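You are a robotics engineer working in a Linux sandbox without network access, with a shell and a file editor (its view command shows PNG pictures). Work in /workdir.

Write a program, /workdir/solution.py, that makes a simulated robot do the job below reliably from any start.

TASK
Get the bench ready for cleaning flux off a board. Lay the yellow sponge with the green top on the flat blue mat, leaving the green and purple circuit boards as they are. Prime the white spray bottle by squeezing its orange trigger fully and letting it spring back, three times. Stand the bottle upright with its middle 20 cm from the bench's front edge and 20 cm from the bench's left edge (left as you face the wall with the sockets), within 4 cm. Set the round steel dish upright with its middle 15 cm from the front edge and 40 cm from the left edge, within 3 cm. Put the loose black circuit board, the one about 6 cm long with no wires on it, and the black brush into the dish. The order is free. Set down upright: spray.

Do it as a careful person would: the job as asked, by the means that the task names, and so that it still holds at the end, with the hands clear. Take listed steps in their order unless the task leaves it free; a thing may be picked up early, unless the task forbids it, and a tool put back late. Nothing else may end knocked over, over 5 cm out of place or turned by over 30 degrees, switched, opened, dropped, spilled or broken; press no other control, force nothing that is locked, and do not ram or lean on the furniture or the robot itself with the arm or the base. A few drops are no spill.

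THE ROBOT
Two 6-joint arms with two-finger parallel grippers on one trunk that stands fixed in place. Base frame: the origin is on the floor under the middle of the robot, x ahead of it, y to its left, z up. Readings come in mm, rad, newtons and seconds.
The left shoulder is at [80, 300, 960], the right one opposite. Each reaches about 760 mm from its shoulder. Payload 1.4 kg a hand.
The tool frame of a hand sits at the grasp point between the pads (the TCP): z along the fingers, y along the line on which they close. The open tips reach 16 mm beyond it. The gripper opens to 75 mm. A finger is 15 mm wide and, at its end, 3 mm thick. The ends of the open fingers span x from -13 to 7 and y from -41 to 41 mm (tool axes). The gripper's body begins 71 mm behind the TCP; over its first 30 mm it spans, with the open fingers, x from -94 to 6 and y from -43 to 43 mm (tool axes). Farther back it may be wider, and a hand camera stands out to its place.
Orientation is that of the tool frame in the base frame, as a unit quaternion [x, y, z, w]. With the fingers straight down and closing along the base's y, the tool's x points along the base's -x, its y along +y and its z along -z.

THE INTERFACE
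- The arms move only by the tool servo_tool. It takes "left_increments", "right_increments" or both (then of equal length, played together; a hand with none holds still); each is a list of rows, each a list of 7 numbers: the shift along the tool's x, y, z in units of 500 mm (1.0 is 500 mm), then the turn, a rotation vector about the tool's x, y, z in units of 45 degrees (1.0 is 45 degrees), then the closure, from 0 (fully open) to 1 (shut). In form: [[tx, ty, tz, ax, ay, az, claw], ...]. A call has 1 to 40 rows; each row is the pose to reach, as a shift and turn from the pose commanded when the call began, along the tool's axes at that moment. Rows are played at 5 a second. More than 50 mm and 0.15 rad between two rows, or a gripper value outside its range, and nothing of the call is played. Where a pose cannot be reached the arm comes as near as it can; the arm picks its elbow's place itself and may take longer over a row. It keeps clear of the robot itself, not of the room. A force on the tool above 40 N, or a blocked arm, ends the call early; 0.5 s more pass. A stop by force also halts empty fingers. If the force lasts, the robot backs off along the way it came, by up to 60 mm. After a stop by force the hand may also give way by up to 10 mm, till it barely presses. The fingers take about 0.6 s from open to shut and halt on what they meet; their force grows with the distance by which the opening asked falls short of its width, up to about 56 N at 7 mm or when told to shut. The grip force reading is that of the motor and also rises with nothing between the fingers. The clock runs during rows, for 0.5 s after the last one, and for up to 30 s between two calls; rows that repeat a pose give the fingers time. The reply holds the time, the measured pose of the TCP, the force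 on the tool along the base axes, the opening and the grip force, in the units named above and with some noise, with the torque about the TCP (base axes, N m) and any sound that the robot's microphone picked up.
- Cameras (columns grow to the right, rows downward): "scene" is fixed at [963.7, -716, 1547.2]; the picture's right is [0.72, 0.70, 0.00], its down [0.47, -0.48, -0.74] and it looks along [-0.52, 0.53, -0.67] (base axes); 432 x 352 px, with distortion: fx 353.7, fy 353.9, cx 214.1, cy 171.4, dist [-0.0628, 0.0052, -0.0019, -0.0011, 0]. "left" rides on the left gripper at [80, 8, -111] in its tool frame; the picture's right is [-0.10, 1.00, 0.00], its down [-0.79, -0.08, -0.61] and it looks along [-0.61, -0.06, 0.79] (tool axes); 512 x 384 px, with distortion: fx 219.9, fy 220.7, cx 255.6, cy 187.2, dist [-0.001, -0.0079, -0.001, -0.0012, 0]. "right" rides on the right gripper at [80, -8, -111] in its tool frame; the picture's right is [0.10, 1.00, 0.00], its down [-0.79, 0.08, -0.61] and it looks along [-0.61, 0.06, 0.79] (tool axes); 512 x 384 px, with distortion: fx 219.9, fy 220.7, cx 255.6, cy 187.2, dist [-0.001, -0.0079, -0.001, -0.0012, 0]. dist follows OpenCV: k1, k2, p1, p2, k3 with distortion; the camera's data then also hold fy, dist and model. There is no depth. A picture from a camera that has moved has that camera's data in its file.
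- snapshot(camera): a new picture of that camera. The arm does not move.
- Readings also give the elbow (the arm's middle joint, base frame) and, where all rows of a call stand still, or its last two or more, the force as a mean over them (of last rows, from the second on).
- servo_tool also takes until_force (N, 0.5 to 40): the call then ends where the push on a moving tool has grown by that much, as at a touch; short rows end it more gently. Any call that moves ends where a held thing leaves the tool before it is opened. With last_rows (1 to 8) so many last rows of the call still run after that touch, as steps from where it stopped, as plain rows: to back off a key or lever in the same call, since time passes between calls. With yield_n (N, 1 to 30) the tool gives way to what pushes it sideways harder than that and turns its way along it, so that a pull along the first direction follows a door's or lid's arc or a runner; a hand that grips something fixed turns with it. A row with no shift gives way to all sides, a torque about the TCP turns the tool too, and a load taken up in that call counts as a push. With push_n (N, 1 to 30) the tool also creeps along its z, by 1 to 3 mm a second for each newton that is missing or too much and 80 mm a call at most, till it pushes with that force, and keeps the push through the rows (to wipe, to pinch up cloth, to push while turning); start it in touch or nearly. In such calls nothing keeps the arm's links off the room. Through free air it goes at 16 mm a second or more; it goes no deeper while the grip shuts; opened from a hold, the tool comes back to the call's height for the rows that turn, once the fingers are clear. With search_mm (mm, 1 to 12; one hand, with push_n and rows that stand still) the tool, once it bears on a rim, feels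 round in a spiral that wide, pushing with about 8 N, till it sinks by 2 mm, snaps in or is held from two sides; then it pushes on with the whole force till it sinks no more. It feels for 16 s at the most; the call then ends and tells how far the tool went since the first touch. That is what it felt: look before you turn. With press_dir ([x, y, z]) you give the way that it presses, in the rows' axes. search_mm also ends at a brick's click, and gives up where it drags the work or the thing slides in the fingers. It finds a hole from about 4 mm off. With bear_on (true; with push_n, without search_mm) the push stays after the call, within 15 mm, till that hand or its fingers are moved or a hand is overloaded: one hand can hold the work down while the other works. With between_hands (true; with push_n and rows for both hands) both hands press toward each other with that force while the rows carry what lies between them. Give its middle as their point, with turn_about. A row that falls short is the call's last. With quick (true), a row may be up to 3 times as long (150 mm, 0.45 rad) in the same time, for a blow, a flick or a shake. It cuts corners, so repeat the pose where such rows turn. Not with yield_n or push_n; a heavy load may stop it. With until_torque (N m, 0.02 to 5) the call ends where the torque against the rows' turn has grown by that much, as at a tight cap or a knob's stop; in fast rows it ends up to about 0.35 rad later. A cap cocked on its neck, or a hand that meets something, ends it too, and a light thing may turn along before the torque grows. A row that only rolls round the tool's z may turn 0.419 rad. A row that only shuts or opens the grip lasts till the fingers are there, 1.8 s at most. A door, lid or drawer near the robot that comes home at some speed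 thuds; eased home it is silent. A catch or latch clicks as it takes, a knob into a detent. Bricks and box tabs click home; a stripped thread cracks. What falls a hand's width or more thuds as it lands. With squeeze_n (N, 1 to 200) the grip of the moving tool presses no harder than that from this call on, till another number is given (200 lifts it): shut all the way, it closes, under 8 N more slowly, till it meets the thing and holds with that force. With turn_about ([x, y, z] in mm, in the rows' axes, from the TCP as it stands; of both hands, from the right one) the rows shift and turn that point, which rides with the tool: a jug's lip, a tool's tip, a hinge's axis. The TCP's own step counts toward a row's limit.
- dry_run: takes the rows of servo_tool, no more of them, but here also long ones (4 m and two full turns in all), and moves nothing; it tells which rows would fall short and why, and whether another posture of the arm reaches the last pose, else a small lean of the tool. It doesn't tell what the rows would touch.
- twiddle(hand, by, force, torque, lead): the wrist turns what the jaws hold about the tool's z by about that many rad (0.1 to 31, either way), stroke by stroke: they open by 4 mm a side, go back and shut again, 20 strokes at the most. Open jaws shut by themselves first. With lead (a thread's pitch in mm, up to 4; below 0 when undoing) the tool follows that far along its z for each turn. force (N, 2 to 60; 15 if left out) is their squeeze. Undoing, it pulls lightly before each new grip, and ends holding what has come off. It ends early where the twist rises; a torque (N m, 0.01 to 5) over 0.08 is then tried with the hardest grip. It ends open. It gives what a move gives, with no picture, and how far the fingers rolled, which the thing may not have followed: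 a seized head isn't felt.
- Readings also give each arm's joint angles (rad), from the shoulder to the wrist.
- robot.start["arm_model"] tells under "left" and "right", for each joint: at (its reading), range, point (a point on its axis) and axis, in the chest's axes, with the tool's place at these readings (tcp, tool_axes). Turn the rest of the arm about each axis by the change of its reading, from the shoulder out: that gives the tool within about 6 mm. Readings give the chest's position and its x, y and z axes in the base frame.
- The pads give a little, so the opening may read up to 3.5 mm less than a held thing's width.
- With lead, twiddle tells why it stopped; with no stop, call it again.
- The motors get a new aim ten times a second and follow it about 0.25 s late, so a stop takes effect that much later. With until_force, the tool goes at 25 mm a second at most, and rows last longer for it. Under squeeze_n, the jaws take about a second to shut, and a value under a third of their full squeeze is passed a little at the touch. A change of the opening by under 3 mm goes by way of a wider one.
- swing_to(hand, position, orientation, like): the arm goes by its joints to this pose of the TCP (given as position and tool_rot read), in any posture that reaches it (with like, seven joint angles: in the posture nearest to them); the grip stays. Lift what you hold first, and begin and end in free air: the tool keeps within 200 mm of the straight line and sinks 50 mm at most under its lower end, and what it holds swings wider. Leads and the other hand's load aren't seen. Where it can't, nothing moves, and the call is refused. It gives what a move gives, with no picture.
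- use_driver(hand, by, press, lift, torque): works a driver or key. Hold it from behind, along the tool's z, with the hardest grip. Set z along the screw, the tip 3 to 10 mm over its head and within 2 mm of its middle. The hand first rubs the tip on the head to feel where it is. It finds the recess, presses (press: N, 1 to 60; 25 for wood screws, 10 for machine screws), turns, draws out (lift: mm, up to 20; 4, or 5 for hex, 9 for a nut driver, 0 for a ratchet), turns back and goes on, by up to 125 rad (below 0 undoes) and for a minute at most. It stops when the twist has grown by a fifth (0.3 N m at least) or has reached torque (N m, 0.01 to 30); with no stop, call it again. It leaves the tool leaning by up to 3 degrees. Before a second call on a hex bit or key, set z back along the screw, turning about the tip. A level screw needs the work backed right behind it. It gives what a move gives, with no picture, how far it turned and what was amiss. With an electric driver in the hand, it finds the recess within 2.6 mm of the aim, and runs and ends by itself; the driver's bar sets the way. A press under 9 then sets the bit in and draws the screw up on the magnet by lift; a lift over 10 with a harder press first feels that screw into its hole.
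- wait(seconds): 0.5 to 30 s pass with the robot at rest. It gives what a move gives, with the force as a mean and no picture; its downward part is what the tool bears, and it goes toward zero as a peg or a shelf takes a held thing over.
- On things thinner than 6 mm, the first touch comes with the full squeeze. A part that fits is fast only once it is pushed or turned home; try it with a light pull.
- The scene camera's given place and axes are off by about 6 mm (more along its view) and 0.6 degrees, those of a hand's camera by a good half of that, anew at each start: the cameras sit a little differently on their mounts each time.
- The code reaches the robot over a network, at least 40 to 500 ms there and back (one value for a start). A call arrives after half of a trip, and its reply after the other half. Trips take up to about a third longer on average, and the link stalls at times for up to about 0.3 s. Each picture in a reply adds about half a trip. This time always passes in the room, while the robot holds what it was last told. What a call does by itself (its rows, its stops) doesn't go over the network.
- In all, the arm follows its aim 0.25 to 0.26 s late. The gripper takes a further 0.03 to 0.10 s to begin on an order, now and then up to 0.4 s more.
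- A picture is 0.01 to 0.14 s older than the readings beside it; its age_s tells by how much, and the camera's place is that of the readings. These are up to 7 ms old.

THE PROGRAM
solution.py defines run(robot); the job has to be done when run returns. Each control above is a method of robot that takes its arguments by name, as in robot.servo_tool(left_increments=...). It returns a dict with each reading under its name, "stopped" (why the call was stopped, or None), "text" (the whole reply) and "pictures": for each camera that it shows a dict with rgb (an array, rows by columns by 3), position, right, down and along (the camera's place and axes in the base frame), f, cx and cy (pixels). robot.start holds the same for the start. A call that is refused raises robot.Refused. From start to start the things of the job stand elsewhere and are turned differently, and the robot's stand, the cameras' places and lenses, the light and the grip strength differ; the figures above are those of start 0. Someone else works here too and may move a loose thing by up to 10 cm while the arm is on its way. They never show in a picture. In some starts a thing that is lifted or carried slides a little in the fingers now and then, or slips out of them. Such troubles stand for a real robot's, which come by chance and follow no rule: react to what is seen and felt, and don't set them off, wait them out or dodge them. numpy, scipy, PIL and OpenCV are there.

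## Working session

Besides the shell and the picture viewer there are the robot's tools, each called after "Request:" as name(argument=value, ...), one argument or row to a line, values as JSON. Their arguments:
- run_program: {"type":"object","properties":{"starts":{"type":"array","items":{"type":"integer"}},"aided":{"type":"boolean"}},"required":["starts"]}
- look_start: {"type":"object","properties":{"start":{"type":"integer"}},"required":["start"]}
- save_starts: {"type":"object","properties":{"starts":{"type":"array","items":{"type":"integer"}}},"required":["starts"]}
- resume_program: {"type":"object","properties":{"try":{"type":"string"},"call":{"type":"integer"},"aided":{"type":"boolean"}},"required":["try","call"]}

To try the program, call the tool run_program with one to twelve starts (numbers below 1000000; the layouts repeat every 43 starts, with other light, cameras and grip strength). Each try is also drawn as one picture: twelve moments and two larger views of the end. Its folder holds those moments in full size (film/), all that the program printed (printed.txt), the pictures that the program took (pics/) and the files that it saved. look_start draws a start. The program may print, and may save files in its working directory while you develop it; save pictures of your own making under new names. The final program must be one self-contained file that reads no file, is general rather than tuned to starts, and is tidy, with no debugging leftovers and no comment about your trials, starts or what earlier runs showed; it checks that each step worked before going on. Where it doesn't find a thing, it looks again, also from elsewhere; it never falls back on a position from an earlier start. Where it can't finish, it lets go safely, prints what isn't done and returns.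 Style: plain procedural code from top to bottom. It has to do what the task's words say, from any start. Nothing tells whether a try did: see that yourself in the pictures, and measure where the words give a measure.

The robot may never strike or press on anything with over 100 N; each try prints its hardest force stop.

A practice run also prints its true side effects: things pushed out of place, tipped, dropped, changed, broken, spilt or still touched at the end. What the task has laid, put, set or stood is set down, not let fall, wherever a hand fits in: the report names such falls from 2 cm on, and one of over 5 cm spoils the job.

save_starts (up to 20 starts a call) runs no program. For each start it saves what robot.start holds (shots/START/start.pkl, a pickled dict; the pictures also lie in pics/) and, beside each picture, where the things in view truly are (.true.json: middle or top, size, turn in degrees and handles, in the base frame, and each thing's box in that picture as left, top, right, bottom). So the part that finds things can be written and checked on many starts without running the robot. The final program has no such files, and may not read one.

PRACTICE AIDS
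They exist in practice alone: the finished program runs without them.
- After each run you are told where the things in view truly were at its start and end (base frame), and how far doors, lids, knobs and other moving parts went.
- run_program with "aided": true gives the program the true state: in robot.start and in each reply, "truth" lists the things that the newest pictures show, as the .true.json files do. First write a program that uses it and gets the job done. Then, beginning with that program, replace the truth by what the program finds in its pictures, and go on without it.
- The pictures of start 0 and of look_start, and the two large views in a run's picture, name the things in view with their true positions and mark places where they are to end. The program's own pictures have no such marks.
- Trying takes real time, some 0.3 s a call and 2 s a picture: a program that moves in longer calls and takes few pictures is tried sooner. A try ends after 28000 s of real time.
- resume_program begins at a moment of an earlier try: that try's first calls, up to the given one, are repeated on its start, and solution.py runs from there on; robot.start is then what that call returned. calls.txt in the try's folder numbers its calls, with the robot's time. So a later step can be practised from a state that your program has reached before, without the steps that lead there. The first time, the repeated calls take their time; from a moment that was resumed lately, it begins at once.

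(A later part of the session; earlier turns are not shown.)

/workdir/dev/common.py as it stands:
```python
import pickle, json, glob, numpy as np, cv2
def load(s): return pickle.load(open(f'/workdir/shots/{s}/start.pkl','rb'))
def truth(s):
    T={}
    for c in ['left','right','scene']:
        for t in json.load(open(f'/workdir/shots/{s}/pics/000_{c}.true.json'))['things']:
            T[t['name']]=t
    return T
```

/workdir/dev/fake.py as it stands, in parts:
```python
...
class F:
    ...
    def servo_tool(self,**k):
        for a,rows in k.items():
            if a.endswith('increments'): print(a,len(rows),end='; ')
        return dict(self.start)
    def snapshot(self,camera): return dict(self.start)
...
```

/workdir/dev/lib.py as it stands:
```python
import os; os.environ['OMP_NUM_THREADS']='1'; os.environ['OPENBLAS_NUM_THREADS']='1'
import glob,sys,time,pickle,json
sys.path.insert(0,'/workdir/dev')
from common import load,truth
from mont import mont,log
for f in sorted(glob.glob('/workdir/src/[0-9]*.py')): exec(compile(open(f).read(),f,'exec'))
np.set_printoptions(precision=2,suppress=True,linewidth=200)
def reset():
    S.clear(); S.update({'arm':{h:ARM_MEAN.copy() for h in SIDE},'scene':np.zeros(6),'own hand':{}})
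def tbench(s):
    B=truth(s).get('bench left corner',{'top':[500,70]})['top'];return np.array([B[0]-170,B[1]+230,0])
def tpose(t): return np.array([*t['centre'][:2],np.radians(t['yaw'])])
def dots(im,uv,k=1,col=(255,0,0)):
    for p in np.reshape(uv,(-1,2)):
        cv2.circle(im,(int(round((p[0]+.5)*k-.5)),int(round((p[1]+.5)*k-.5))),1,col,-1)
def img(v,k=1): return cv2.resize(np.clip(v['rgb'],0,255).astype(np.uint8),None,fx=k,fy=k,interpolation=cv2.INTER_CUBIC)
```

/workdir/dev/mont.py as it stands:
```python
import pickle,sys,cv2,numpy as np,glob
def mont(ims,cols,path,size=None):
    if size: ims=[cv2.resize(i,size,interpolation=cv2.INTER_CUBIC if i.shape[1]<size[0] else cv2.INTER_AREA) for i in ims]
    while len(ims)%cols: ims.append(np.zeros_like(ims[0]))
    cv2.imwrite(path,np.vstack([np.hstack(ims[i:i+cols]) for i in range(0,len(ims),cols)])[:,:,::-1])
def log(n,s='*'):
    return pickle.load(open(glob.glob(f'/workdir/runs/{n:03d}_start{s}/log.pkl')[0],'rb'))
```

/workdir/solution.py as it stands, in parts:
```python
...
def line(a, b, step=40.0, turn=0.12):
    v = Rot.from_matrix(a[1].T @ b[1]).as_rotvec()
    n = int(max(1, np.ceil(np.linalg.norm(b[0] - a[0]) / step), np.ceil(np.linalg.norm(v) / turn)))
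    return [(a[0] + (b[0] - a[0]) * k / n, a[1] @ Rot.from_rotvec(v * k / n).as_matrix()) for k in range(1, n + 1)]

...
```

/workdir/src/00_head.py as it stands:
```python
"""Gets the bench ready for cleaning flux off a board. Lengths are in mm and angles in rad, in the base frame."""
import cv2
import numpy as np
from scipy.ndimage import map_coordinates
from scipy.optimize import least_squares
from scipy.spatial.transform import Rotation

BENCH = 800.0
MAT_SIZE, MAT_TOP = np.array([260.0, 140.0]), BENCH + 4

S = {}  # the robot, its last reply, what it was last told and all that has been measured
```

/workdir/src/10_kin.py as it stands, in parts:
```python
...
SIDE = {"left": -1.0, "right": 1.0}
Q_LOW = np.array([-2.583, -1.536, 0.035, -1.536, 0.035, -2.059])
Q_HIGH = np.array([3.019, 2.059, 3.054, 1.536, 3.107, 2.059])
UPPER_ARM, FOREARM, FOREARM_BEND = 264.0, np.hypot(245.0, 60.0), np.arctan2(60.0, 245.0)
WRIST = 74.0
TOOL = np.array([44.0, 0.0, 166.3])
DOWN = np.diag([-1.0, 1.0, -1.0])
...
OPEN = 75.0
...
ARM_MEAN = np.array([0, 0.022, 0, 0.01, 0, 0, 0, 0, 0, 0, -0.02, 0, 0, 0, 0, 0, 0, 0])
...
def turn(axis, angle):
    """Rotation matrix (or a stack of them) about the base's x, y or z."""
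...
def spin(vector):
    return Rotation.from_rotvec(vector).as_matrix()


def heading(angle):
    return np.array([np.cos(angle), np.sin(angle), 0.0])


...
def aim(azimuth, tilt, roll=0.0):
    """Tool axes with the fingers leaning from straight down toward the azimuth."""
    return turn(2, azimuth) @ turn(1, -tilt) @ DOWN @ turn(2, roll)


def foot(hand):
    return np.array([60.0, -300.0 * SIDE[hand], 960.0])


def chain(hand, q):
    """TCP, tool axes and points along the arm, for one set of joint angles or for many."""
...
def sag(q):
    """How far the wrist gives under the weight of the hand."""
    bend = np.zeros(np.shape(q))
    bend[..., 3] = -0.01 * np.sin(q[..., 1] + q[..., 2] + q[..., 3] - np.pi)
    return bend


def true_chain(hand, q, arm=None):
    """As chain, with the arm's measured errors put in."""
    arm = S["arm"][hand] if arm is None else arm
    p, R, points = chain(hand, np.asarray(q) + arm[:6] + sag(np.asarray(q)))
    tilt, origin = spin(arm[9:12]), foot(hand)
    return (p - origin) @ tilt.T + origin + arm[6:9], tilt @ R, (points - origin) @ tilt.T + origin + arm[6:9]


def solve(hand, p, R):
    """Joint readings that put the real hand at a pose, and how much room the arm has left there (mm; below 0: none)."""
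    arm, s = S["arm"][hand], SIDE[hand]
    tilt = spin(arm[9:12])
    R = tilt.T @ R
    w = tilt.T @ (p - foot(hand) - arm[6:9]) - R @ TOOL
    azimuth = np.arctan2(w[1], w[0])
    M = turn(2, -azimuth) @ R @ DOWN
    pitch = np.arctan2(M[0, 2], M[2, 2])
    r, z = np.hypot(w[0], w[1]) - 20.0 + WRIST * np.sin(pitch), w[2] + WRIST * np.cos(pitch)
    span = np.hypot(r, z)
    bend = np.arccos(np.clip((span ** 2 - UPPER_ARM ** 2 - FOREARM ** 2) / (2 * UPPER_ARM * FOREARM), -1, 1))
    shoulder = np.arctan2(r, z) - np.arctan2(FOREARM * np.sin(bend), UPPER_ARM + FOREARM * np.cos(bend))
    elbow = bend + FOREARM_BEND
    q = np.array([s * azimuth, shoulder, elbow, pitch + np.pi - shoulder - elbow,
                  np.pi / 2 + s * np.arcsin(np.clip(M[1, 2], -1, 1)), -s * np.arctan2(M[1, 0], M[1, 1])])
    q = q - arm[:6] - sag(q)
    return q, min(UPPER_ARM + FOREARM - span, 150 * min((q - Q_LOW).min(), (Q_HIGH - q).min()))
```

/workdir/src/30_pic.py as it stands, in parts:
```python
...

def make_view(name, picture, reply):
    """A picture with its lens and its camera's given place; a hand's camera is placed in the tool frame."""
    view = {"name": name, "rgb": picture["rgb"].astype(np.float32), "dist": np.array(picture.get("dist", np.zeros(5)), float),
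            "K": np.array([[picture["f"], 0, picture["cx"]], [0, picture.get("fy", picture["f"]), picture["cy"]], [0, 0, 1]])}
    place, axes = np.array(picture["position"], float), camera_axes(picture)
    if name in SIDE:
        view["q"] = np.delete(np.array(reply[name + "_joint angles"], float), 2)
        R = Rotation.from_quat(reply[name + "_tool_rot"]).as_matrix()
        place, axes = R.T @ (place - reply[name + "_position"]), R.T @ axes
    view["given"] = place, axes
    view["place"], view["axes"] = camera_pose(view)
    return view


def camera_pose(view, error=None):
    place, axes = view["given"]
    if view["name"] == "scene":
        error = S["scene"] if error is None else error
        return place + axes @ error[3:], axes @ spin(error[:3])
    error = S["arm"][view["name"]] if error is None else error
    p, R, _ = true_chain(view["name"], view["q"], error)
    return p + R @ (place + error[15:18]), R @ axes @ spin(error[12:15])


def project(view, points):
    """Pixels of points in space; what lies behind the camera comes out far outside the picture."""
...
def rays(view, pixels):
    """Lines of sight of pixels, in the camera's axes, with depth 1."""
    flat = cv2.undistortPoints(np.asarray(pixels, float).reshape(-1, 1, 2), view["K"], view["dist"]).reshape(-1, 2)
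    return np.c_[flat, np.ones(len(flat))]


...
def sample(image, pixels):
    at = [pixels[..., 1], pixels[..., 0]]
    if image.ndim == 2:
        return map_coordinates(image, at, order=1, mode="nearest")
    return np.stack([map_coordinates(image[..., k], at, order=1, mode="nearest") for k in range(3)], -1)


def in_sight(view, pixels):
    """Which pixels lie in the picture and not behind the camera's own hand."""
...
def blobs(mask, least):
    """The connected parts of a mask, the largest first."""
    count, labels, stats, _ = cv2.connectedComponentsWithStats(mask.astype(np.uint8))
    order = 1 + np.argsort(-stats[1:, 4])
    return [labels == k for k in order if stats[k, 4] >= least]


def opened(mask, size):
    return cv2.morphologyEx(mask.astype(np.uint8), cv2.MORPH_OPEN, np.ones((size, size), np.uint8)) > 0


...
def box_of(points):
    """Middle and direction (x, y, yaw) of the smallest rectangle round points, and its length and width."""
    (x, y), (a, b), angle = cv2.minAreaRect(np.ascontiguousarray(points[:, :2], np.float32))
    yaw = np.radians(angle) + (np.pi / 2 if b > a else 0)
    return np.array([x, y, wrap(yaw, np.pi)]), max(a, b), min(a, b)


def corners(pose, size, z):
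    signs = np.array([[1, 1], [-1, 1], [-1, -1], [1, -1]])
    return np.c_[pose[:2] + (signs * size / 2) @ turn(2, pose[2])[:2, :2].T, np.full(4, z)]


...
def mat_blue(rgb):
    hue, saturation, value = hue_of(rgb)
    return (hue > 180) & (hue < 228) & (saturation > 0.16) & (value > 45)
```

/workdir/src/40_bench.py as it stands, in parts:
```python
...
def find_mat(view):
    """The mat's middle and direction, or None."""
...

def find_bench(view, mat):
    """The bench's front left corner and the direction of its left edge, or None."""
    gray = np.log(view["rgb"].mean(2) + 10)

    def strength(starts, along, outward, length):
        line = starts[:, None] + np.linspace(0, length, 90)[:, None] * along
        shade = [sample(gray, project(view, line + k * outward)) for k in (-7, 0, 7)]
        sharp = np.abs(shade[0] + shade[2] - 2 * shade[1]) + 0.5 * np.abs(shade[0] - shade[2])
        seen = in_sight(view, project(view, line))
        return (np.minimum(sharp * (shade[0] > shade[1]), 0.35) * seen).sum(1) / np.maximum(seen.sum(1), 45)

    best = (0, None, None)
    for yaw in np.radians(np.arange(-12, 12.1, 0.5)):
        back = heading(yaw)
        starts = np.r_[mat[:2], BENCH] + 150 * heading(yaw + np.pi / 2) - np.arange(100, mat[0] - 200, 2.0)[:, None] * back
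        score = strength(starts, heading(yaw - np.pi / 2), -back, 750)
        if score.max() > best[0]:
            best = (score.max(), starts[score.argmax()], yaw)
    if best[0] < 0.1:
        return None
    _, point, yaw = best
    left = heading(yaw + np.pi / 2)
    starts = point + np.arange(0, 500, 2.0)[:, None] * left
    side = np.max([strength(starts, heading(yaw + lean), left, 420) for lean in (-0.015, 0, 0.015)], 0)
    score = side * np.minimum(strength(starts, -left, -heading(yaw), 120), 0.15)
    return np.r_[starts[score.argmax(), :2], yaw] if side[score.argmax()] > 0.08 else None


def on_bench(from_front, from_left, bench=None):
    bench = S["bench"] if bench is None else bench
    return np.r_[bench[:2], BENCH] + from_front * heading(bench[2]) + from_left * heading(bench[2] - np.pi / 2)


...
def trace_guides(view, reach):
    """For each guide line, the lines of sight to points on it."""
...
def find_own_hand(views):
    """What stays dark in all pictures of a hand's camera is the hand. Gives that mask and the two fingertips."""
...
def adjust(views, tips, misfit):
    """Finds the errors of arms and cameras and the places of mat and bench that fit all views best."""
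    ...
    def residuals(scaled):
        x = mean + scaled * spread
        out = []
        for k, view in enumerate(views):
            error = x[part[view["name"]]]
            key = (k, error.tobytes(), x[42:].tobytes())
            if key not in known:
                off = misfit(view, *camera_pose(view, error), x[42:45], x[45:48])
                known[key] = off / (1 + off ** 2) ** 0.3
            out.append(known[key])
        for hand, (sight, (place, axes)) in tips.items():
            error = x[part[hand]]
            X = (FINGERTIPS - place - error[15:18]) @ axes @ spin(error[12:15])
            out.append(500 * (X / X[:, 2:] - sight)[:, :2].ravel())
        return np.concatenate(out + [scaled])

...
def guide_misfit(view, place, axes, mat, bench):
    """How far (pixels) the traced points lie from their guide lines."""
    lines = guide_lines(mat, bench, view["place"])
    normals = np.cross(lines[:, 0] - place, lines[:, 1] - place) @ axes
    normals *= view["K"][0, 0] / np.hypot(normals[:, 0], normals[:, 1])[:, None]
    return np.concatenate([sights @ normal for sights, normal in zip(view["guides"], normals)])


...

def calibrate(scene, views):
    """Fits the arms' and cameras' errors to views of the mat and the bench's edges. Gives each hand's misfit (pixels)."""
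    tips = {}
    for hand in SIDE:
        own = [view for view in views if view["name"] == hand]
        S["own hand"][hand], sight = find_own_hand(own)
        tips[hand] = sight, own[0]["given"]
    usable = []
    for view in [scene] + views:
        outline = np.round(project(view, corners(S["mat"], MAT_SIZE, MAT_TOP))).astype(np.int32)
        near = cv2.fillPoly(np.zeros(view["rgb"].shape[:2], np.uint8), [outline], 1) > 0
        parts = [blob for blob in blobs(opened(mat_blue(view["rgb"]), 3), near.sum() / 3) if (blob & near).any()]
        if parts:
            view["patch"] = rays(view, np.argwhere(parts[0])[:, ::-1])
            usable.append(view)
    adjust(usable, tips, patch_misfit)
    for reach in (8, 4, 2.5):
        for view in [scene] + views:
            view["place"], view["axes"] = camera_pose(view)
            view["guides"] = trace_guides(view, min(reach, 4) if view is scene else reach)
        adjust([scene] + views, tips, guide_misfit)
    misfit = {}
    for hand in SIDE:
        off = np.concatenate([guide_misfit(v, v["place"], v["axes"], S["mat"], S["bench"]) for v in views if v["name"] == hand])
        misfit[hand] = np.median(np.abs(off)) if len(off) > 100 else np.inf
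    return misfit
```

View /workdir/dev/a.png

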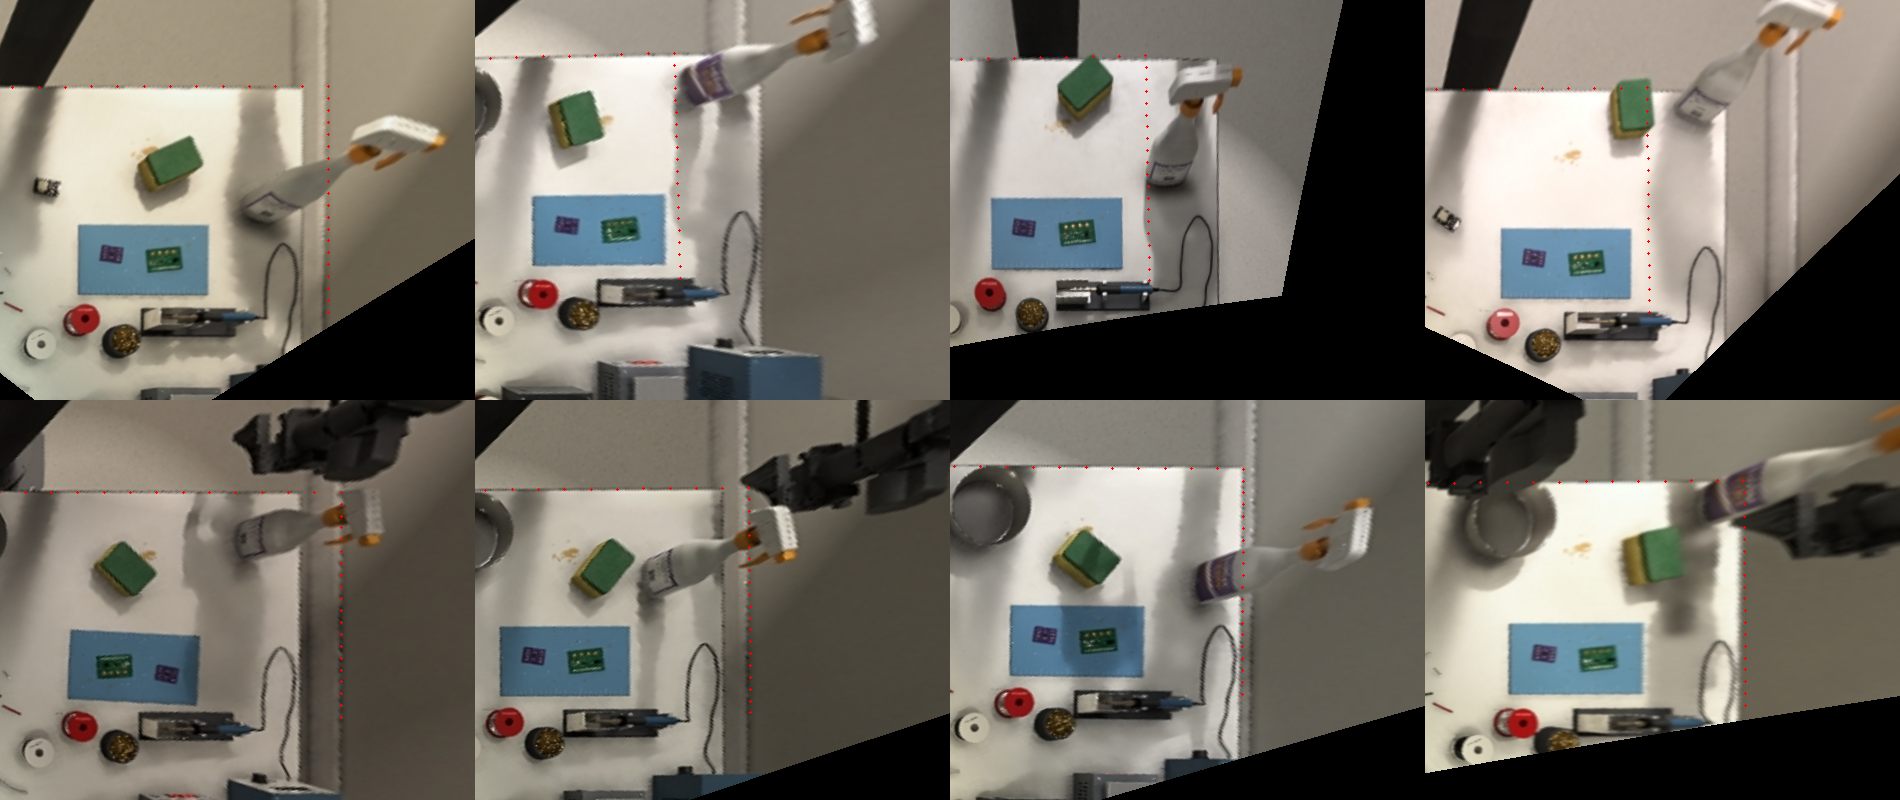

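```bash
cd /workdir/src; python3 - <<'E'
s=open('10_kin.py').read()
i=s.index('def solve(')
s=s[:i]+'''def angles(hand, p, R):
    """The inverse of chain, and by how much the arm could still stretch."""
    s = SIDE[hand]
    w = p - foot(hand) - R @ TOOL
    azimuth = np.arctan2(w[1], w[0])
    M = turn(2, -azimuth) @ R @ DOWN
    pitch = np.arctan2(M[0, 2], M[2, 2])
    r, z = np.hypot(w[0], w[1]) - 20.0 + WRIST * np.sin(pitch), w[2] + WRIST * np.cos(pitch)
    span = np.hypot(r, z)
    bend = np.arccos(np.clip((span ** 2 - UPPER_ARM ** 2 - FOREARM ** 2) / (2 * UPPER_ARM * FOREARM), -1, 1))
    shoulder = np.arctan2(r, z) - np.arctan2(FOREARM * np.sin(bend), UPPER_ARM + FOREARM * np.cos(bend))
    elbow = bend + FOREARM_BEND
    q = [s * azimuth, shoulder, elbow, pitch + np.pi - shoulder - elbow,
         np.pi / 2 + s * np.arcsin(np.clip(M[1, 2], -1, 1)), -s * np.arctan2(M[1, 0], M[1, 1])]
    return np.array(q), UPPER_ARM + FOREARM - span


def solve(hand, p, R):
    """Joint readings that put the real hand at a pose, and the room that the arm has left there (below 0: none)."""
    arm = S["arm"][hand]
    tilt = spin(arm[9:12])
    q, stretch = angles(hand, foot(hand) + tilt.T @ (p - foot(hand) - arm[6:9]), tilt.T @ R)
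    q = q - arm[:6] - sag(q)
    return q, min(stretch, 150 * min((q - Q_LOW).min(), (Q_HIGH - q).min()))


def joints(hand):
    return np.delete(np.array(S["reply"][hand + "_joint angles"], float), 2)


def hand_pose(hand):
    return true_chain(hand, joints(hand))[:2]


'''
open('10_kin.py','w').write(s)

s=open('30_pic.py').read()
s=s.replace('''        view["q"] = np.delete(np.array(reply[name + "_joint angles"], float), 2)
        R = Rotation.from_quat(reply[name + "_tool_rot"]).as_matrix()
        place, axes = R.T @ (place - reply[name + "_position"]), R.T @ axes
''','''        if name not in S["mount"]:
            p, R, _ = chain(name, joints(name))
            S["mount"][name] = R.T @ (place - p), R.T @ axes
        R = axes @ S["mount"][name][1].T
        view["q"] = angles(name, place - R @ S["mount"][name][0], R)[0]
        place, axes = S["mount"][name]
''').replace("def make_view(name, picture, reply):","def make_view(name, picture):")
s=s.replace('''def camera_pose(''','''def look(name):
    return make_view(name, S["robot"].snapshot(camera=name)["pictures"][name])


def camera_pose(''')
open('30_pic.py','w').write(s)

s=open('40_bench.py').read()
i=s.index('def find_bench(');j=s.index('def on_bench(')
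s=s[:i]+'''def rim_strength(view, places, outward):
    """How much places look like the bench's dark rim, and which of them are seen."""
    gray = np.log(view["rgb"].mean(2) + 10)
    inside, on, outside = [sample(gray, project(view, places + k * outward)) for k in (-7, 0, 7)]
    sharp = np.abs(inside + outside - 2 * on) + 0.5 * np.abs(inside - outside)
    seen = in_sight(view, project(view, places))
    return np.minimum(sharp * (inside > on), 0.35) * seen, seen


def find_front(view, mat):
    """A point on the bench's front edge, just left of the mat, and the direction toward the bench's back; or None."""
    best, found = 0.1, None
    for yaw in np.radians(np.arange(-12, 12.1, 0.5)):
        back, left = heading(yaw), heading(yaw + np.pi / 2)
        starts = np.r_[mat[:2], BENCH] + 150 * left - np.arange(100, mat[0] - 200, 2.0)[:, None] * back
        strength, seen = rim_strength(view, starts[:, None] - np.linspace(0, 750, 90)[:, None] * left, -back)
        score = strength.sum(1) / np.maximum(seen.sum(1), 45)
        if score.max() > best:
            best, found = score.max(), np.r_[starts[score.argmax(), :2], yaw]
    return found


def find_corner(views):
    """Where the front edge ends and a second edge runs back from it, in all views together; or None."""
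    back, left = heading(S["bench"][2]), heading(S["bench"][2] + np.pi / 2)
    starts = on_bench(0, 100) + np.arange(0, 700, 2.0)[:, None] * left
    front = np.sum([rim_strength(view, starts, -back) for view in views], 0)
    front = front[0] / np.maximum(front[1], 1)
    side = np.sum([rim_strength(view, starts[:, None] + np.linspace(5, 400, 60)[:, None] * back, left) for view in views], (0, 3))
    side = side[0] / np.maximum(side[1], 60)
    score = [side[k] * (front[k - 30:k].mean() - front[k:k + 30].mean()) for k in range(30, len(starts) - 30)]
    return np.r_[starts[30 + np.argmax(score), :2], S["bench"][2]] if max(score) > 0.005 else None


'''+s[j:]
i=s.index('def calibrate(')
s=s[:i]+'''def calibrate(scene, views):
    """Fits the errors of arms and cameras to views of the mat and the bench's edges. Tells whether that worked."""
    tips = {}
    for hand in SIDE:
        S["own hand"][hand], tips[hand] = find_own_hand([view for view in views if view["name"] == hand])
    views = [scene] + views
    whole = []
    for view in views:
        view["place"], view["axes"] = camera_pose(view)
        outline = project(view, corners(S["mat"], MAT_SIZE, MAT_TOP))
        near = cv2.fillPoly(np.zeros(view["rgb"].shape[:2], np.uint8), [np.round(outline).astype(np.int32)], 1) > 0
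        parts = [blob for blob in blobs(opened(mat_blue(view["rgb"]), 3), near.sum() / 3) if (blob & near).any()]
        if parts and in_sight(view, outline).all():
            view["patch"] = rays(view, np.argwhere(parts[0])[:, ::-1])
            whole.append(view)
    adjust(whole, tips, patch_misfit)
    for reach, edges in ((8, 5), (4, 5), (3, 6)):
        if edges == 6:
            corner = find_corner(views)
            if corner is None:
                return False
            S["bench"] = corner
        for view in views:
            view["place"], view["axes"] = camera_pose(view)
            view["guides"] = trace_guides(view, min(reach, 4) if view is scene else reach)[:edges]
        adjust(views, tips, guide_misfit)
    for hand in SIDE:
        off = np.concatenate([guide_misfit(v, v["place"], v["axes"], S["mat"], S["bench"]) for v in views if v["name"] == hand])
        print("calibration", hand, len(off), np.median(np.abs(off)).round(2), np.percentile(np.abs(off), 90).round(2))
        if len(off) < 120 or np.median(np.abs(off)) > 0.8:
            return False
    return True


'''
s=s.replace('''        for hand, (sight, (place, axes)) in tips.items():
            error = x[part[hand]]
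''','''        for hand, sight in tips.items():
            error, (place, axes) = x[part[hand]], S["mount"][hand]
''')
s+='''def survey_poses(hand, blank, seed):
    """Joint angles, far apart from each other, from which the hand's camera sees the whole mat or the bench's front."""
    rng = np.random.default_rng(seed)
    mat = corners(S["mat"], MAT_SIZE + 10, MAT_TOP)
    front = np.array([on_bench(0, k) for k in ((-230, -100, 30) if hand == "left" else (400, 550, 700))])
    pools = [[], []]
    for _ in range(6000):
        p = rng.uniform([230, foot(hand)[1] - 330, 870], [680, foot(hand)[1] + 200 + 130 * (hand == "right"), 1050])
        R = aim(rng.uniform(-1.2, 1.2), rng.uniform(-0.1, 1.1), rng.uniform(-1.3, 1.3))
        q, room = solve(hand, p, R)
        if room < 10 or R[2, 2] > -0.4:
            continue
        view = dict(blank, q=q)
        view["place"], view["axes"] = camera_pose(view)
        for pool, marks in zip(pools, (mat, front)):
            X = (marks - view["place"]) @ view["axes"]
            u, v = X[:, 0] / np.maximum(X[:, 2], 1), X[:, 1] / np.maximum(X[:, 2], 1)
            framed = (X[:, 2] > 50) & (X[:, 2] < 600) & (np.abs(u) < 1.0) & (v > -0.72) & (v < -0.2 + 0.7 * np.maximum(np.abs(u) - 0.3, 0))
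            if framed.all() and len(pool) < 60 and clearance(hand, q, OPEN, obstacles()) > 45 and not hidden(view["place"], marks):
                pool.append(q)
    chosen = []
    for pool, count in zip(pools, (5, 3)):
        for _ in range(min(count, len(pool))):
            chosen.append(max(pool, key=lambda q: min([np.abs(q - other).sum() for other in chosen], default=q[1])))
    return sorted(chosen, key=lambda q: q[5])


def hidden(eye, marks):
    """Whether the bottle stands between the eye and any of the marks."""
    if "bottle" not in S["things"]:
        return False
    way = np.linspace(eye, np.vstack([marks, marks.mean(0)]), 40).reshape(-1, 3)
    return ((np.linalg.norm(way[:, :2] - S["things"]["bottle"][:2], axis=1) < 60) & (way[:, 2] < BENCH + 235)).any()


def survey(seed):
    """Both hands look at the mat and the bench's edges, and the errors of arms and cameras are fitted to that."""
    views = []
    for hand in SIDE:
        own = [look(hand)]
        for q in survey_poses(hand, own[0], seed):
            if travel(hand, q):
                own.append(look(hand))
        park(hand)
        views += own
    S["debug views"] = views
    return calibrate(look("scene"), views)


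'''
open('40_bench.py','w').write(s)
E
cat > 20_move.py <<'E'
# ---------------------------------------------------------------- moving

FRICTION = np.array([0.002, 0.010, 0.008, 0.006, 0.006, 0.005])  # by how much each joint trails its command


def hand_balls(width):
    """The hand as balls (x, y, z, radius) in the tool frame."""
    balls = [(x, y, -88, 22) for x in (-12, -44, -76) for y in (-28, 0, 28)]
    balls += [(-44, 0, -125, 36), (80, 0, -113, 17), (45, 0, -125, 12), (10, 0, -135, 12)]
    for s in (-1, 1):
        y = s * width / 2
        balls += [(-3, y + 2 * s, 9, 7), (-6, y + 4 * s, -8, 11), (-12, y + 7 * s, -28, 16),
                  (-8, y + 11 * s, -58, 18), (-38, y + 9 * s, -55, 18), (-70, y + 9 * s, -72, 22)]
    return np.array(balls, float)


def obstacles(*but):
    """The known things as upright cylinders (x, y, radius, top)."""
    found = []
    for name, pose in S["things"].items():
        if name not in but:
            found += [(*(pose[:2] + along * heading(pose[2])[:2]), radius, BENCH + height) for along, radius, height in SHAPES[name]]
    return found


def gaps(points, things, ground=True):
    """Distance of points from the things, the bench, the tools along its back and the robot's own plate."""
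    x, y, z = points[..., 0], points[..., 1], points[..., 2]
    gap = np.maximum(x - 165, z - 915)
    if ground:
        gap = np.minimum(gap, z - BENCH)
    if "bench" in S:
        gap = np.minimum(gap, np.maximum(435 - (points[..., :2] - S["bench"][:2]) @ heading(S["bench"][2])[:2], z - BENCH - 55))
    for cx, cy, radius, top in things:
        out, up = np.hypot(x - cx, y - cy) - radius, z - top
        gap = np.minimum(gap, np.hypot(np.maximum(out, 0), np.maximum(up, 0)) + np.minimum(np.maximum(out, up), 0))
    return gap


def clearance(hand, q, width, things, load=None, ground=True):
    """The least distance of arm, hand and load (balls in the tool frame) from everything else."""
    p, R, arm = true_chain(hand, q)
    balls = hand_balls(width) if load is None else np.vstack([hand_balls(width), load])
    points = p[..., None, :] + balls[:, :3] @ np.swapaxes(R, -1, -2)
    return np.minimum((gaps(points, things, ground) - balls[:, 3]).min(-1), gaps(arm, things).min(-1) - 42)


def route(hand, start, goal, things, load=None, margin=30.0):
    """Joint angles to pass through so that the arm keeps clear of things, or None."""
    ends = clearance(hand, np.array([start, goal]), OPEN, things, load)

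    def free(a, b):
        q = np.linspace(a, b, int(np.abs(b - a).max() / 0.03) + 2)
        need = np.minimum(ends[0] - 1 + 100 * np.abs(q - start).max(1), ends[1] - 1 + 100 * np.abs(q - goal).max(1))
        return (clearance(hand, q, OPEN, things, load) >= np.minimum(need, margin)).all()

    if free(start, goal):
        return [start, goal]
    rng = np.random.default_rng(0)
    low, high = np.maximum(Q_LOW + 0.05, [-1.3, -0.8, 0.5, -2, 0, -3]), np.minimum(Q_HIGH - 0.05, [1.3, 3, 2.6, 2, 4, 3])
    trees = [[[start]], [[goal]]]
    for k in range(4000):
        mine, other = trees[k % 2], trees[1 - k % 2]
        branch = mine[rng.integers(len(mine))]
        q = np.clip(branch[-1] + rng.normal(0, rng.choice([0.1, 0.3]), 6), low, high)
        if not free(branch[-1], q):
            continue
        mine.append(branch + [q])
        near = min(other, key=lambda path: np.abs(path[-1] - q).sum())
        if free(q, near[-1]):
            whole = mine[-1] + near[::-1] if k % 2 == 0 else near + mine[-1][::-1]
            way, i = [start], 0
            while i < len(whole) - 1:
                i = next(j for j in range(len(whole) - 1, i, -1) if j == i + 1 or free(whole[i], whole[j]))
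                way.append(whole[i])
            return way
    return None


def follow(hand, path, **options):
    """Plays joint angles as rows, leading each joint by its friction. Tells whether they ran to their end."""
    state = S[hand]
    for first in range(0, len(path), 30):
        p0, R0 = state["told"]
        poses = [state["told"]]
        for q in path[first:first + 30]:
            state["lead"] = np.clip(state["lead"] + 2 * (q - state["aim"]), -FRICTION, FRICTION)
            state["aim"] = q
            poses += between(poses[-1], chain(hand, q + state["lead"] + state["trim"])[:2], 49, 0.148)
        rows = [[*(R0.T @ (p - p0) / 500).tolist(), *(Rotation.from_matrix(R0.T @ R).as_rotvec() * 4 / np.pi).tolist(), state["grip"]]
                for p, R in poses[1:41]]
        S["reply"] = S["robot"].servo_tool(**{hand + "_increments": rows}, **options)
        state["told"] = poses[len(rows)]
        if S["reply"]["stopped"]:
            print("stopped:", S["reply"]["stopped"])
            take_over(hand)
            return False
    return True


def take_over(hand):
    """Goes on from where the arm stands."""
    q = joints(hand)
    S[hand].update(aim=q, told=chain(hand, q)[:2], lead=np.zeros(6), trim=np.zeros(6))


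def between(a, b, step, swing):
    """Poses on the straight way from a to b, without a."""
    twist = Rotation.from_matrix(a[1].T @ b[1]).as_rotvec()
    count = int(max(np.linalg.norm(b[0] - a[0]) / step, np.linalg.norm(twist) / swing)) + 1
    return [(a[0] + (b[0] - a[0]) * k / count, a[1] @ spin(twist * k / count)) for k in range(1, count + 1)]


def aimed(hand):
    return true_chain(hand, S[hand]["aim"])[:2]


def straight(hand, p, R=None, step=20.0, **options):
    """Moves the real hand along a straight line."""
    now = aimed(hand)
    path = [solve(hand, *pose)[0] for pose in between(now, (p, now[1] if R is None else R), step, step / 250)]
    return follow(hand, path + path[-1:], **options)


def joint_path(hand, way, step):
    path = []
    for a, b in zip(way, way[1:]):
        p, R, _ = chain(hand, np.linspace(a, b, 21))
        swing = Rotation.from_matrix(np.swapaxes(R[:-1], 1, 2) @ R[1:]).magnitude()
        count = int(20 * max(np.linalg.norm(np.diff(p, axis=0), axis=1).max(), 330 * swing.max()) / step) + 1
        path += list(np.linspace(a, b, count + 1)[1:]) + [b]
    return path


def travel(hand, q, load=None, step=40.0):
    """Takes the arm to these joint angles, round whatever stands in the way."""
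    things = obstacles()
    way = route(hand, S[hand]["aim"], q, things, load) or route(hand, S[hand]["aim"], q, things, load, 15.0)
    if way is None:
        return False
    S[hand]["trim"] = np.zeros(6)
    return follow(hand, joint_path(hand, way, step))


def settle(hand, within=1.5):
    """Adds to the command until the soft joints have brought the hand where it is aimed."""
    state = S[hand]
    for _ in range(4):
        (p, R), (wanted_p, wanted_R) = hand_pose(hand), aimed(hand)
        if np.linalg.norm(p - wanted_p) < within and Rotation.from_matrix(R.T @ wanted_R).magnitude() < within / 80:
            break
        state["trim"] = np.clip(state["trim"] + state["aim"] - joints(hand), -0.12, 0.12)
        follow(hand, [state["aim"]] * 2)


def set_grip(hand, width, rows=4, **options):
    """Asks for an opening, with the arm at rest, and gives the opening that is reached."""
    S[hand]["grip"] = float(np.clip(1 - width / OPEN, 0, 1))
    follow(hand, [S[hand]["aim"]] * rows, **options)
    return S["reply"][hand + "_grip_width"]


def park(hand):
    """Folds the arm away to its own side, clear of the bench and of the scene camera's view."""
    s = SIDE[hand]
    return travel(hand, solve(hand, np.array([200.0, -s * 420, 1060]), aim(-s * 0.7, 0.35))[0])


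def begin(robot):
    S.clear()
    S.update({"robot": robot, "reply": robot.start, "arm": {hand: ARM_MEAN.copy() for hand in SIDE}, "scene": np.zeros(6),
              "mount": {}, "own hand": {}, "things": {}})
    for hand in SIDE:
        S[hand] = {"grip": 0.0}
        take_over(hand)
        make_view(hand, robot.start["pictures"][hand])


E
python3 - <<'E'
s=open('00_head.py').read()
s=s.replace('''
S = {}''','''
# Each thing as upright cylinders: place along its own direction, radius, height.
SHAPES = {"bottle": [(0, 45, 150), (0, 35, 228), (40, 25, 228)], "dish": [(0, 77, 43)], "sponge": [(-18, 42, 33), (18, 42, 33)],
          "board": [(0, 30, 14)], "brush": [(-50, 20, 18), (0, 20, 18), (50, 20, 18)]}

S = {}''')
open('00_head.py','w').write(s)
E
cd ../dev; cat > aid.py <<'E'

import pickle
np.set_printoptions(precision=2, suppress=True, linewidth=200)
LOG = []
_look = look
def look(name):
    r = S["robot"].snapshot(camera=name)
    v = make_view(name, r["pictures"][name])
    LOG.append(dict(tag=S.get("tag"), pic=r["pictures"][name], name=name, truth=r.get("truth"), reply={k: x for k, x in S["reply"].items() if k not in ("pictures", "text")},
                    state={k: pickle.loads(pickle.dumps(S[k])) for k in ("arm", "scene", "mount", "things", "mat", "bench", "left", "right") if k in S}))
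    return v
def dump():
    pickle.dump(LOG, open("log.pkl", "wb"))
    pickle.dump({k: S[k] for k in S if k not in ("robot", "reply", "debug views")}, open("state.pkl", "wb"))
def tr(): return {t["name"]: t for t in S["reply"]["truth"]}
def true_things():
    T = tr()
    for n, k in [("bottle", "flux remover spray"), ("dish", "parts dish"), ("board", "spare controller board"), ("brush", "flux brush"), ("sponge", "sponge")]:
        if k not in T: continue
        t = T[k]; c = np.array(t["centre"][:2]); a = np.radians(t.get("yaw", 0))
        if n == "bottle": a += np.pi; c = c - 12 * heading(a)[:2]
        if n == "sponge": a = box_of(np.array(t["corners"]))[0][2]
        S["things"][n] = np.r_[c, a]
E
cat > e3.py <<'E'
def run(robot):
    begin(robot); true_things(); T = tr()
    for h in ("right", "left"): print(park(h))
    v = look("scene"); S["mat"] = find_mat(v); S["bench"] = find_front(v, S["mat"])
    S["tag"] = "cal"
    print(survey(0), S["mat"], S["bench"], T["blue heat-proof board"], T.get("bench left corner"), S["arm"], S["scene"])
    b = S["things"]["bottle"]; S["tag"] = "bottle"
    for k in range(8):
        az = b[2] + k * np.pi / 4
        for dist, z in [(110, 1000), (90, 1080)]:
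            for tilt in (1.2, 1.0, 0.8):
                q, room = solve("left", np.r_[b[:2], z] - dist * heading(az), aim(az, tilt))
                if room > 5 and clearance("left", q, OPEN, obstacles()) > 25:
                    if travel("left", q):
                        settle("left"); look("left"); print(k, z, tilt, hand_pose("left")[0] - aimed("left")[0])
                    break
    park("left")
    for n in ("board", "brush", "dish", "sponge"):
        b = S["things"][n]; S["tag"] = n; cnt = 0
        for k in range(8):
            az = b[2] + k * np.pi / 4
            for tilt in (0.0, 0.3, 0.55):
                q, room = solve("right", np.r_[b[:2], 850 + 30 * (n in ("dish", "sponge"))] - 30 * heading(az), aim(az, tilt))
                if room > 5 and cnt < 3 and clearance("right", q, OPEN, obstacles()) > 18:
                    if travel("right", q):
                        settle("right"); look("right"); cnt += 1; print(n, k, tilt, hand_pose("right")[0] - aimed("right")[0])
                    break
    park("right")
    dump()
E
cat > mk.sh <<'E'
cd /workdir; cat src/[0-9]*.py dev/aid.py "$@" > solution.py; python3 -m py_compile solution.py
E
sh mk.sh dev/e3.py
```

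```text
(no output)
```

Request:
run_program(
  starts=[26,14],
  aided=true,
)

```text
start 26: the program ran to its end; ended at 240 s after 109 calls; force stops 0; side effects: none; picture: runs/006_start26/film.png
truly, at the start (base frame, mm): sponge middle [519.0, 33.0, 816.0]; blue heat-proof board middle [675.0, 30.0, 802.0], turned -90.0 degrees; flux remover spray middle [552.0, 276.0, 912.0], turned -3.0 degrees; flux remover spray trigger middle [521.0, 278.0, 980.0], turned to -0.0 degrees (shut 0.0, open 20.0); bench left corner top [500.0, 120.0, 800.0], turned -90.0 degrees; parts dish middle [428.0, -168.0, 821.0], turned -57.0 degrees; spare controller board middle [576.0, -379.0, 806.0], turned 72.0 degrees; flux brush middle [442.0, -394.0, 805.0], turned 73.0 degrees
truly, at the end (base frame, mm): sponge middle [519.0, 33.0, 816.0]; blue heat-proof board middle [675.0, 30.0, 802.0], turned -90.0 degrees; flux remover spray middle [552.0, 276.0, 912.0], turned -3.0 degrees; flux remover spray trigger middle [521.0, 278.0, 980.0], turned to -0.0 degrees (shut 0.0, open 20.0); bench left corner top [500.0, 120.0, 800.0], turned -90.0 degrees; parts dish middle [428.0, -168.0, 821.0], turned -57.0 degrees; spare controller board middle [576.0, -379.0, 806.0], turned 72.0 degrees; flux brush middle [442.0, -394.0, 805.0], turned 73.0 degrees
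truly, parts that move: flux remover spray trigger turns from 0 (shut) to 20 (open) degrees: -0 at the start, -0 to -0 on the way, -0 at the end; fume fan power key slides from 0 (shut) to 2 (open) mm: -0 at the start, -0 to -0 on the way, -0 at the end
True
True
calibration left 421 0.38 1.5
calibration right 404 0.38 1.14
True [676.59  33.29   1.57] [331.65 355.35  -0.  ] {'name': 'blue heat-proof board', 'centre': [675.0, 30.0, 802.0], 'size': [260.0, 140.0, 4.0], 'yaw': -90.0, 'tilt': 0, 'foot_top_z': [800.0, 804.0]} {'name': 'bench left corner', 'top': [500.0, 120.0, 800.0], 'size': [400.0, 280.0], 'yaw': -90.0} {'left': array([ 0.  ,  0.04, -0.01,  0.02,  0.03,  0.05,  3.72, -0.2 , -6.33, -0.  , -0.04, -0.  ,  0.  ,  0.01,  0.  , -6.3 , -0.31, -1.46]), 'right': array([-0.  ,  0.03, -0.01,  0.02, -0.01,  0.01,  2.25,  1.77, -2.2 ,  0.  , -0.02, -0.  ,  0.01, -0.  , -0.  , -8.15,  0.66,  0.17])} [-0.01 -0.01 -0.   -0.92  0.54  3.03]
3 1000 1.2 [0.4  0.64 0.54]
3 1080 1.2 [0.78 0.32 0.04]
4 1000 1.2 [-0.68 -0.59 -1.53]
4 1080 1.2 [ 0.82  0.17 -0.39]
5 1000 1.2 [-0.63  1.32 -0.13]
5 1080 1.2 [ 0.52  0.53 -1.07]
board 0 0.55 [-0.06 -0.29  0.58]
board 5 0.3 [0.3  0.05 0.24]
board 6 0.3 [-0.84  0.73  0.87]
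brush 0 0.0 [ 0.57 -0.52 -0.01]
brush 4 0.0 [-0.79  0.18 -1.55]
brush 5 0.55 [-0.33 -0.3  -0.1 ]
dish 0 0.0 [-0.16 -0.49 -1.36]
dish 1 0.0 [-0.5  -1.16 -1.86]
dish 2 0.0 [-1.16  0.05 -0.13]
sponge 0 0.55 [ 0.28 -0.11 -1.33]
sponge 7 0.55 [ 0.04 -0.67 -0.19]

start 14: the program ran to its end; ended at 230 s after 127 calls; force stops 0; side effects: none; picture: runs/006_start14/film.png
truly, at the start (base frame, mm): sponge middle [361.0, 132.0, 816.0]; blue heat-proof board middle [675.0, 80.0, 802.0], turned -90.0 degrees; flux remover spray middle [437.0, 303.0, 912.0], turned -91.0 degrees; flux remover spray trigger middle [437.0, 334.0, 980.0], turned to -0.0 degrees (shut 0.0, open 20.0); bench left corner top [500.0, 170.0, 800.0], turned -90.0 degrees; parts dish middle [412.0, -134.0, 821.0], turned -129.0 degrees; spare controller board middle [579.0, -154.0, 806.0], turned 119.0 degrees; flux brush middle [512.0, -404.0, 805.0], turned 88.0 degrees; black shrink sleeve middle [745.0, -220.0, 802.0], turned 10.0 degrees; red shrink sleeve middle [770.0, -180.0, 802.0], turned -25.0 degrees; purple pasted board middle [665.0, 15.0, 806.0], turned -98.0 degrees
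truly, at the end (base frame, mm): sponge middle [361.0, 132.0, 816.0]; blue heat-proof board middle [675.0, 80.0, 802.0], turned -90.0 degrees; flux remover spray middle [437.0, 303.0, 912.0], turned -91.0 degrees; flux remover spray trigger middle [437.0, 334.0, 980.0], turned to -0.0 degrees (shut 0.0, open 20.0); bench left corner top [500.0, 170.0, 800.0], turned -90.0 degrees; parts dish middle [449.0, -184.0, 821.0], turned -129.0 degrees; spare controller board middle [579.0, -154.0, 806.0], turned 119.0 degrees; flux brush middle [512.0, -404.0, 805.0], turned 88.0 degrees
truly, parts that move: flux remover spray trigger turns from 0 (shut) to 20 (open) degrees: -0 at the start, -0 to -0 on the way, -0 at the end
True
True
calibration left 437 0.48 1.03
calibration right 434 0.25 1.07
True [670.79  83.14  -1.57] [324.43 403.11   0.  ] {'name': 'blue heat-proof board', 'centre': [675.0, 80.0, 802.0], 'size': [260.0, 140.0, 4.0], 'yaw': -90.0, 'tilt': 0, 'foot_top_z': [800.0, 804.0]} {'name': 'bench left corner', 'top': [500.0, 170.0, 800.0], 'size': [400.0, 280.0], 'yaw': -90.0} {'left': array([ 0.  ,  0.  , -0.  ,  0.07,  0.04,  0.04,  6.68, -3.49, -8.81,  0.  , -0.01, -0.  ,  0.01, -0.  , -0.  , -3.96,  0.31, -1.55]), 'right': array([ 0.01,  0.03, -0.01,  0.03,  0.04,  0.01, -1.88,  3.05, -4.03,  0.01, -0.02,  0.  ,  0.  ,  0.  ,  0.  , -2.64,  1.85, -4.52])} [-0.    0.   -0.    0.35 -0.51  1.21]
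5 1000 1.2 [ 0.81  0.74 -0.98]
5 1080 1.2 [2.15 1.16 1.32]
6 1000 1.2 [ 0.58  0.4  -0.59]
6 1080 1.2 [ 0.64  0.13 -0.89]
7 1000 1.2 [-0.03 -0.51 -0.3 ]
7 1080 1.2 [-0.38 -0.5  -0.31]
board 5 0.3 [-0.46 -0.55 -1.63]
board 6 0.3 [-0.7  -0.61 -2.49]
board 7 0.3 [ 0.19  0.3  -0.46]
brush 0 0.0 [1.53 1.11 1.58]
brush 4 0.0 [ 0.84 -0.48  0.64]
brush 5 0.55 [ 1.28 -0.25  0.21]
dish 1 0.0 [ 0.21 -0.56 -0.77]
dish 2 0.0 [ 0.01 -0.43 -0.13]
dish 3 0.0 [ 1.15  0.53 -0.84]
sponge 2 0.3 [1.82 0.54 0.81]
sponge 3 0.3 [0.8  0.24 0.32]
sponge 4 0.3 [-1.04  0.18  0.05]
```

```bash
cd /workdir/dev; cat >> lib.py <<'E'
def restore(e):
    reset(); S.update(pickle.loads(pickle.dumps(e['state']))); S['reply']=e['reply']
    return make_view(e['name'],e['pic'])
def state(n,s): return pickle.load(open(f'/workdir/runs/{n:03d}_start{s}/state.pkl','rb'))
E
sed -i "s/S.clear(); S.update({'arm'/S.clear(); S.update({'mount':{},'things':{},'arm'/" lib.py
cat > t.py <<'E'
from lib import *
L=log(6,26)+log(6,14)
mont([e['pic']['rgb'] for e in L if e['tag']=='bottle'],4,'a.png')
mont([e['pic']['rgb'][:280] for e in L if e['tag'] in('board','brush','dish','sponge')][:20],4,'b.png')
E
python3 t.py
```

```text
(no output)
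```

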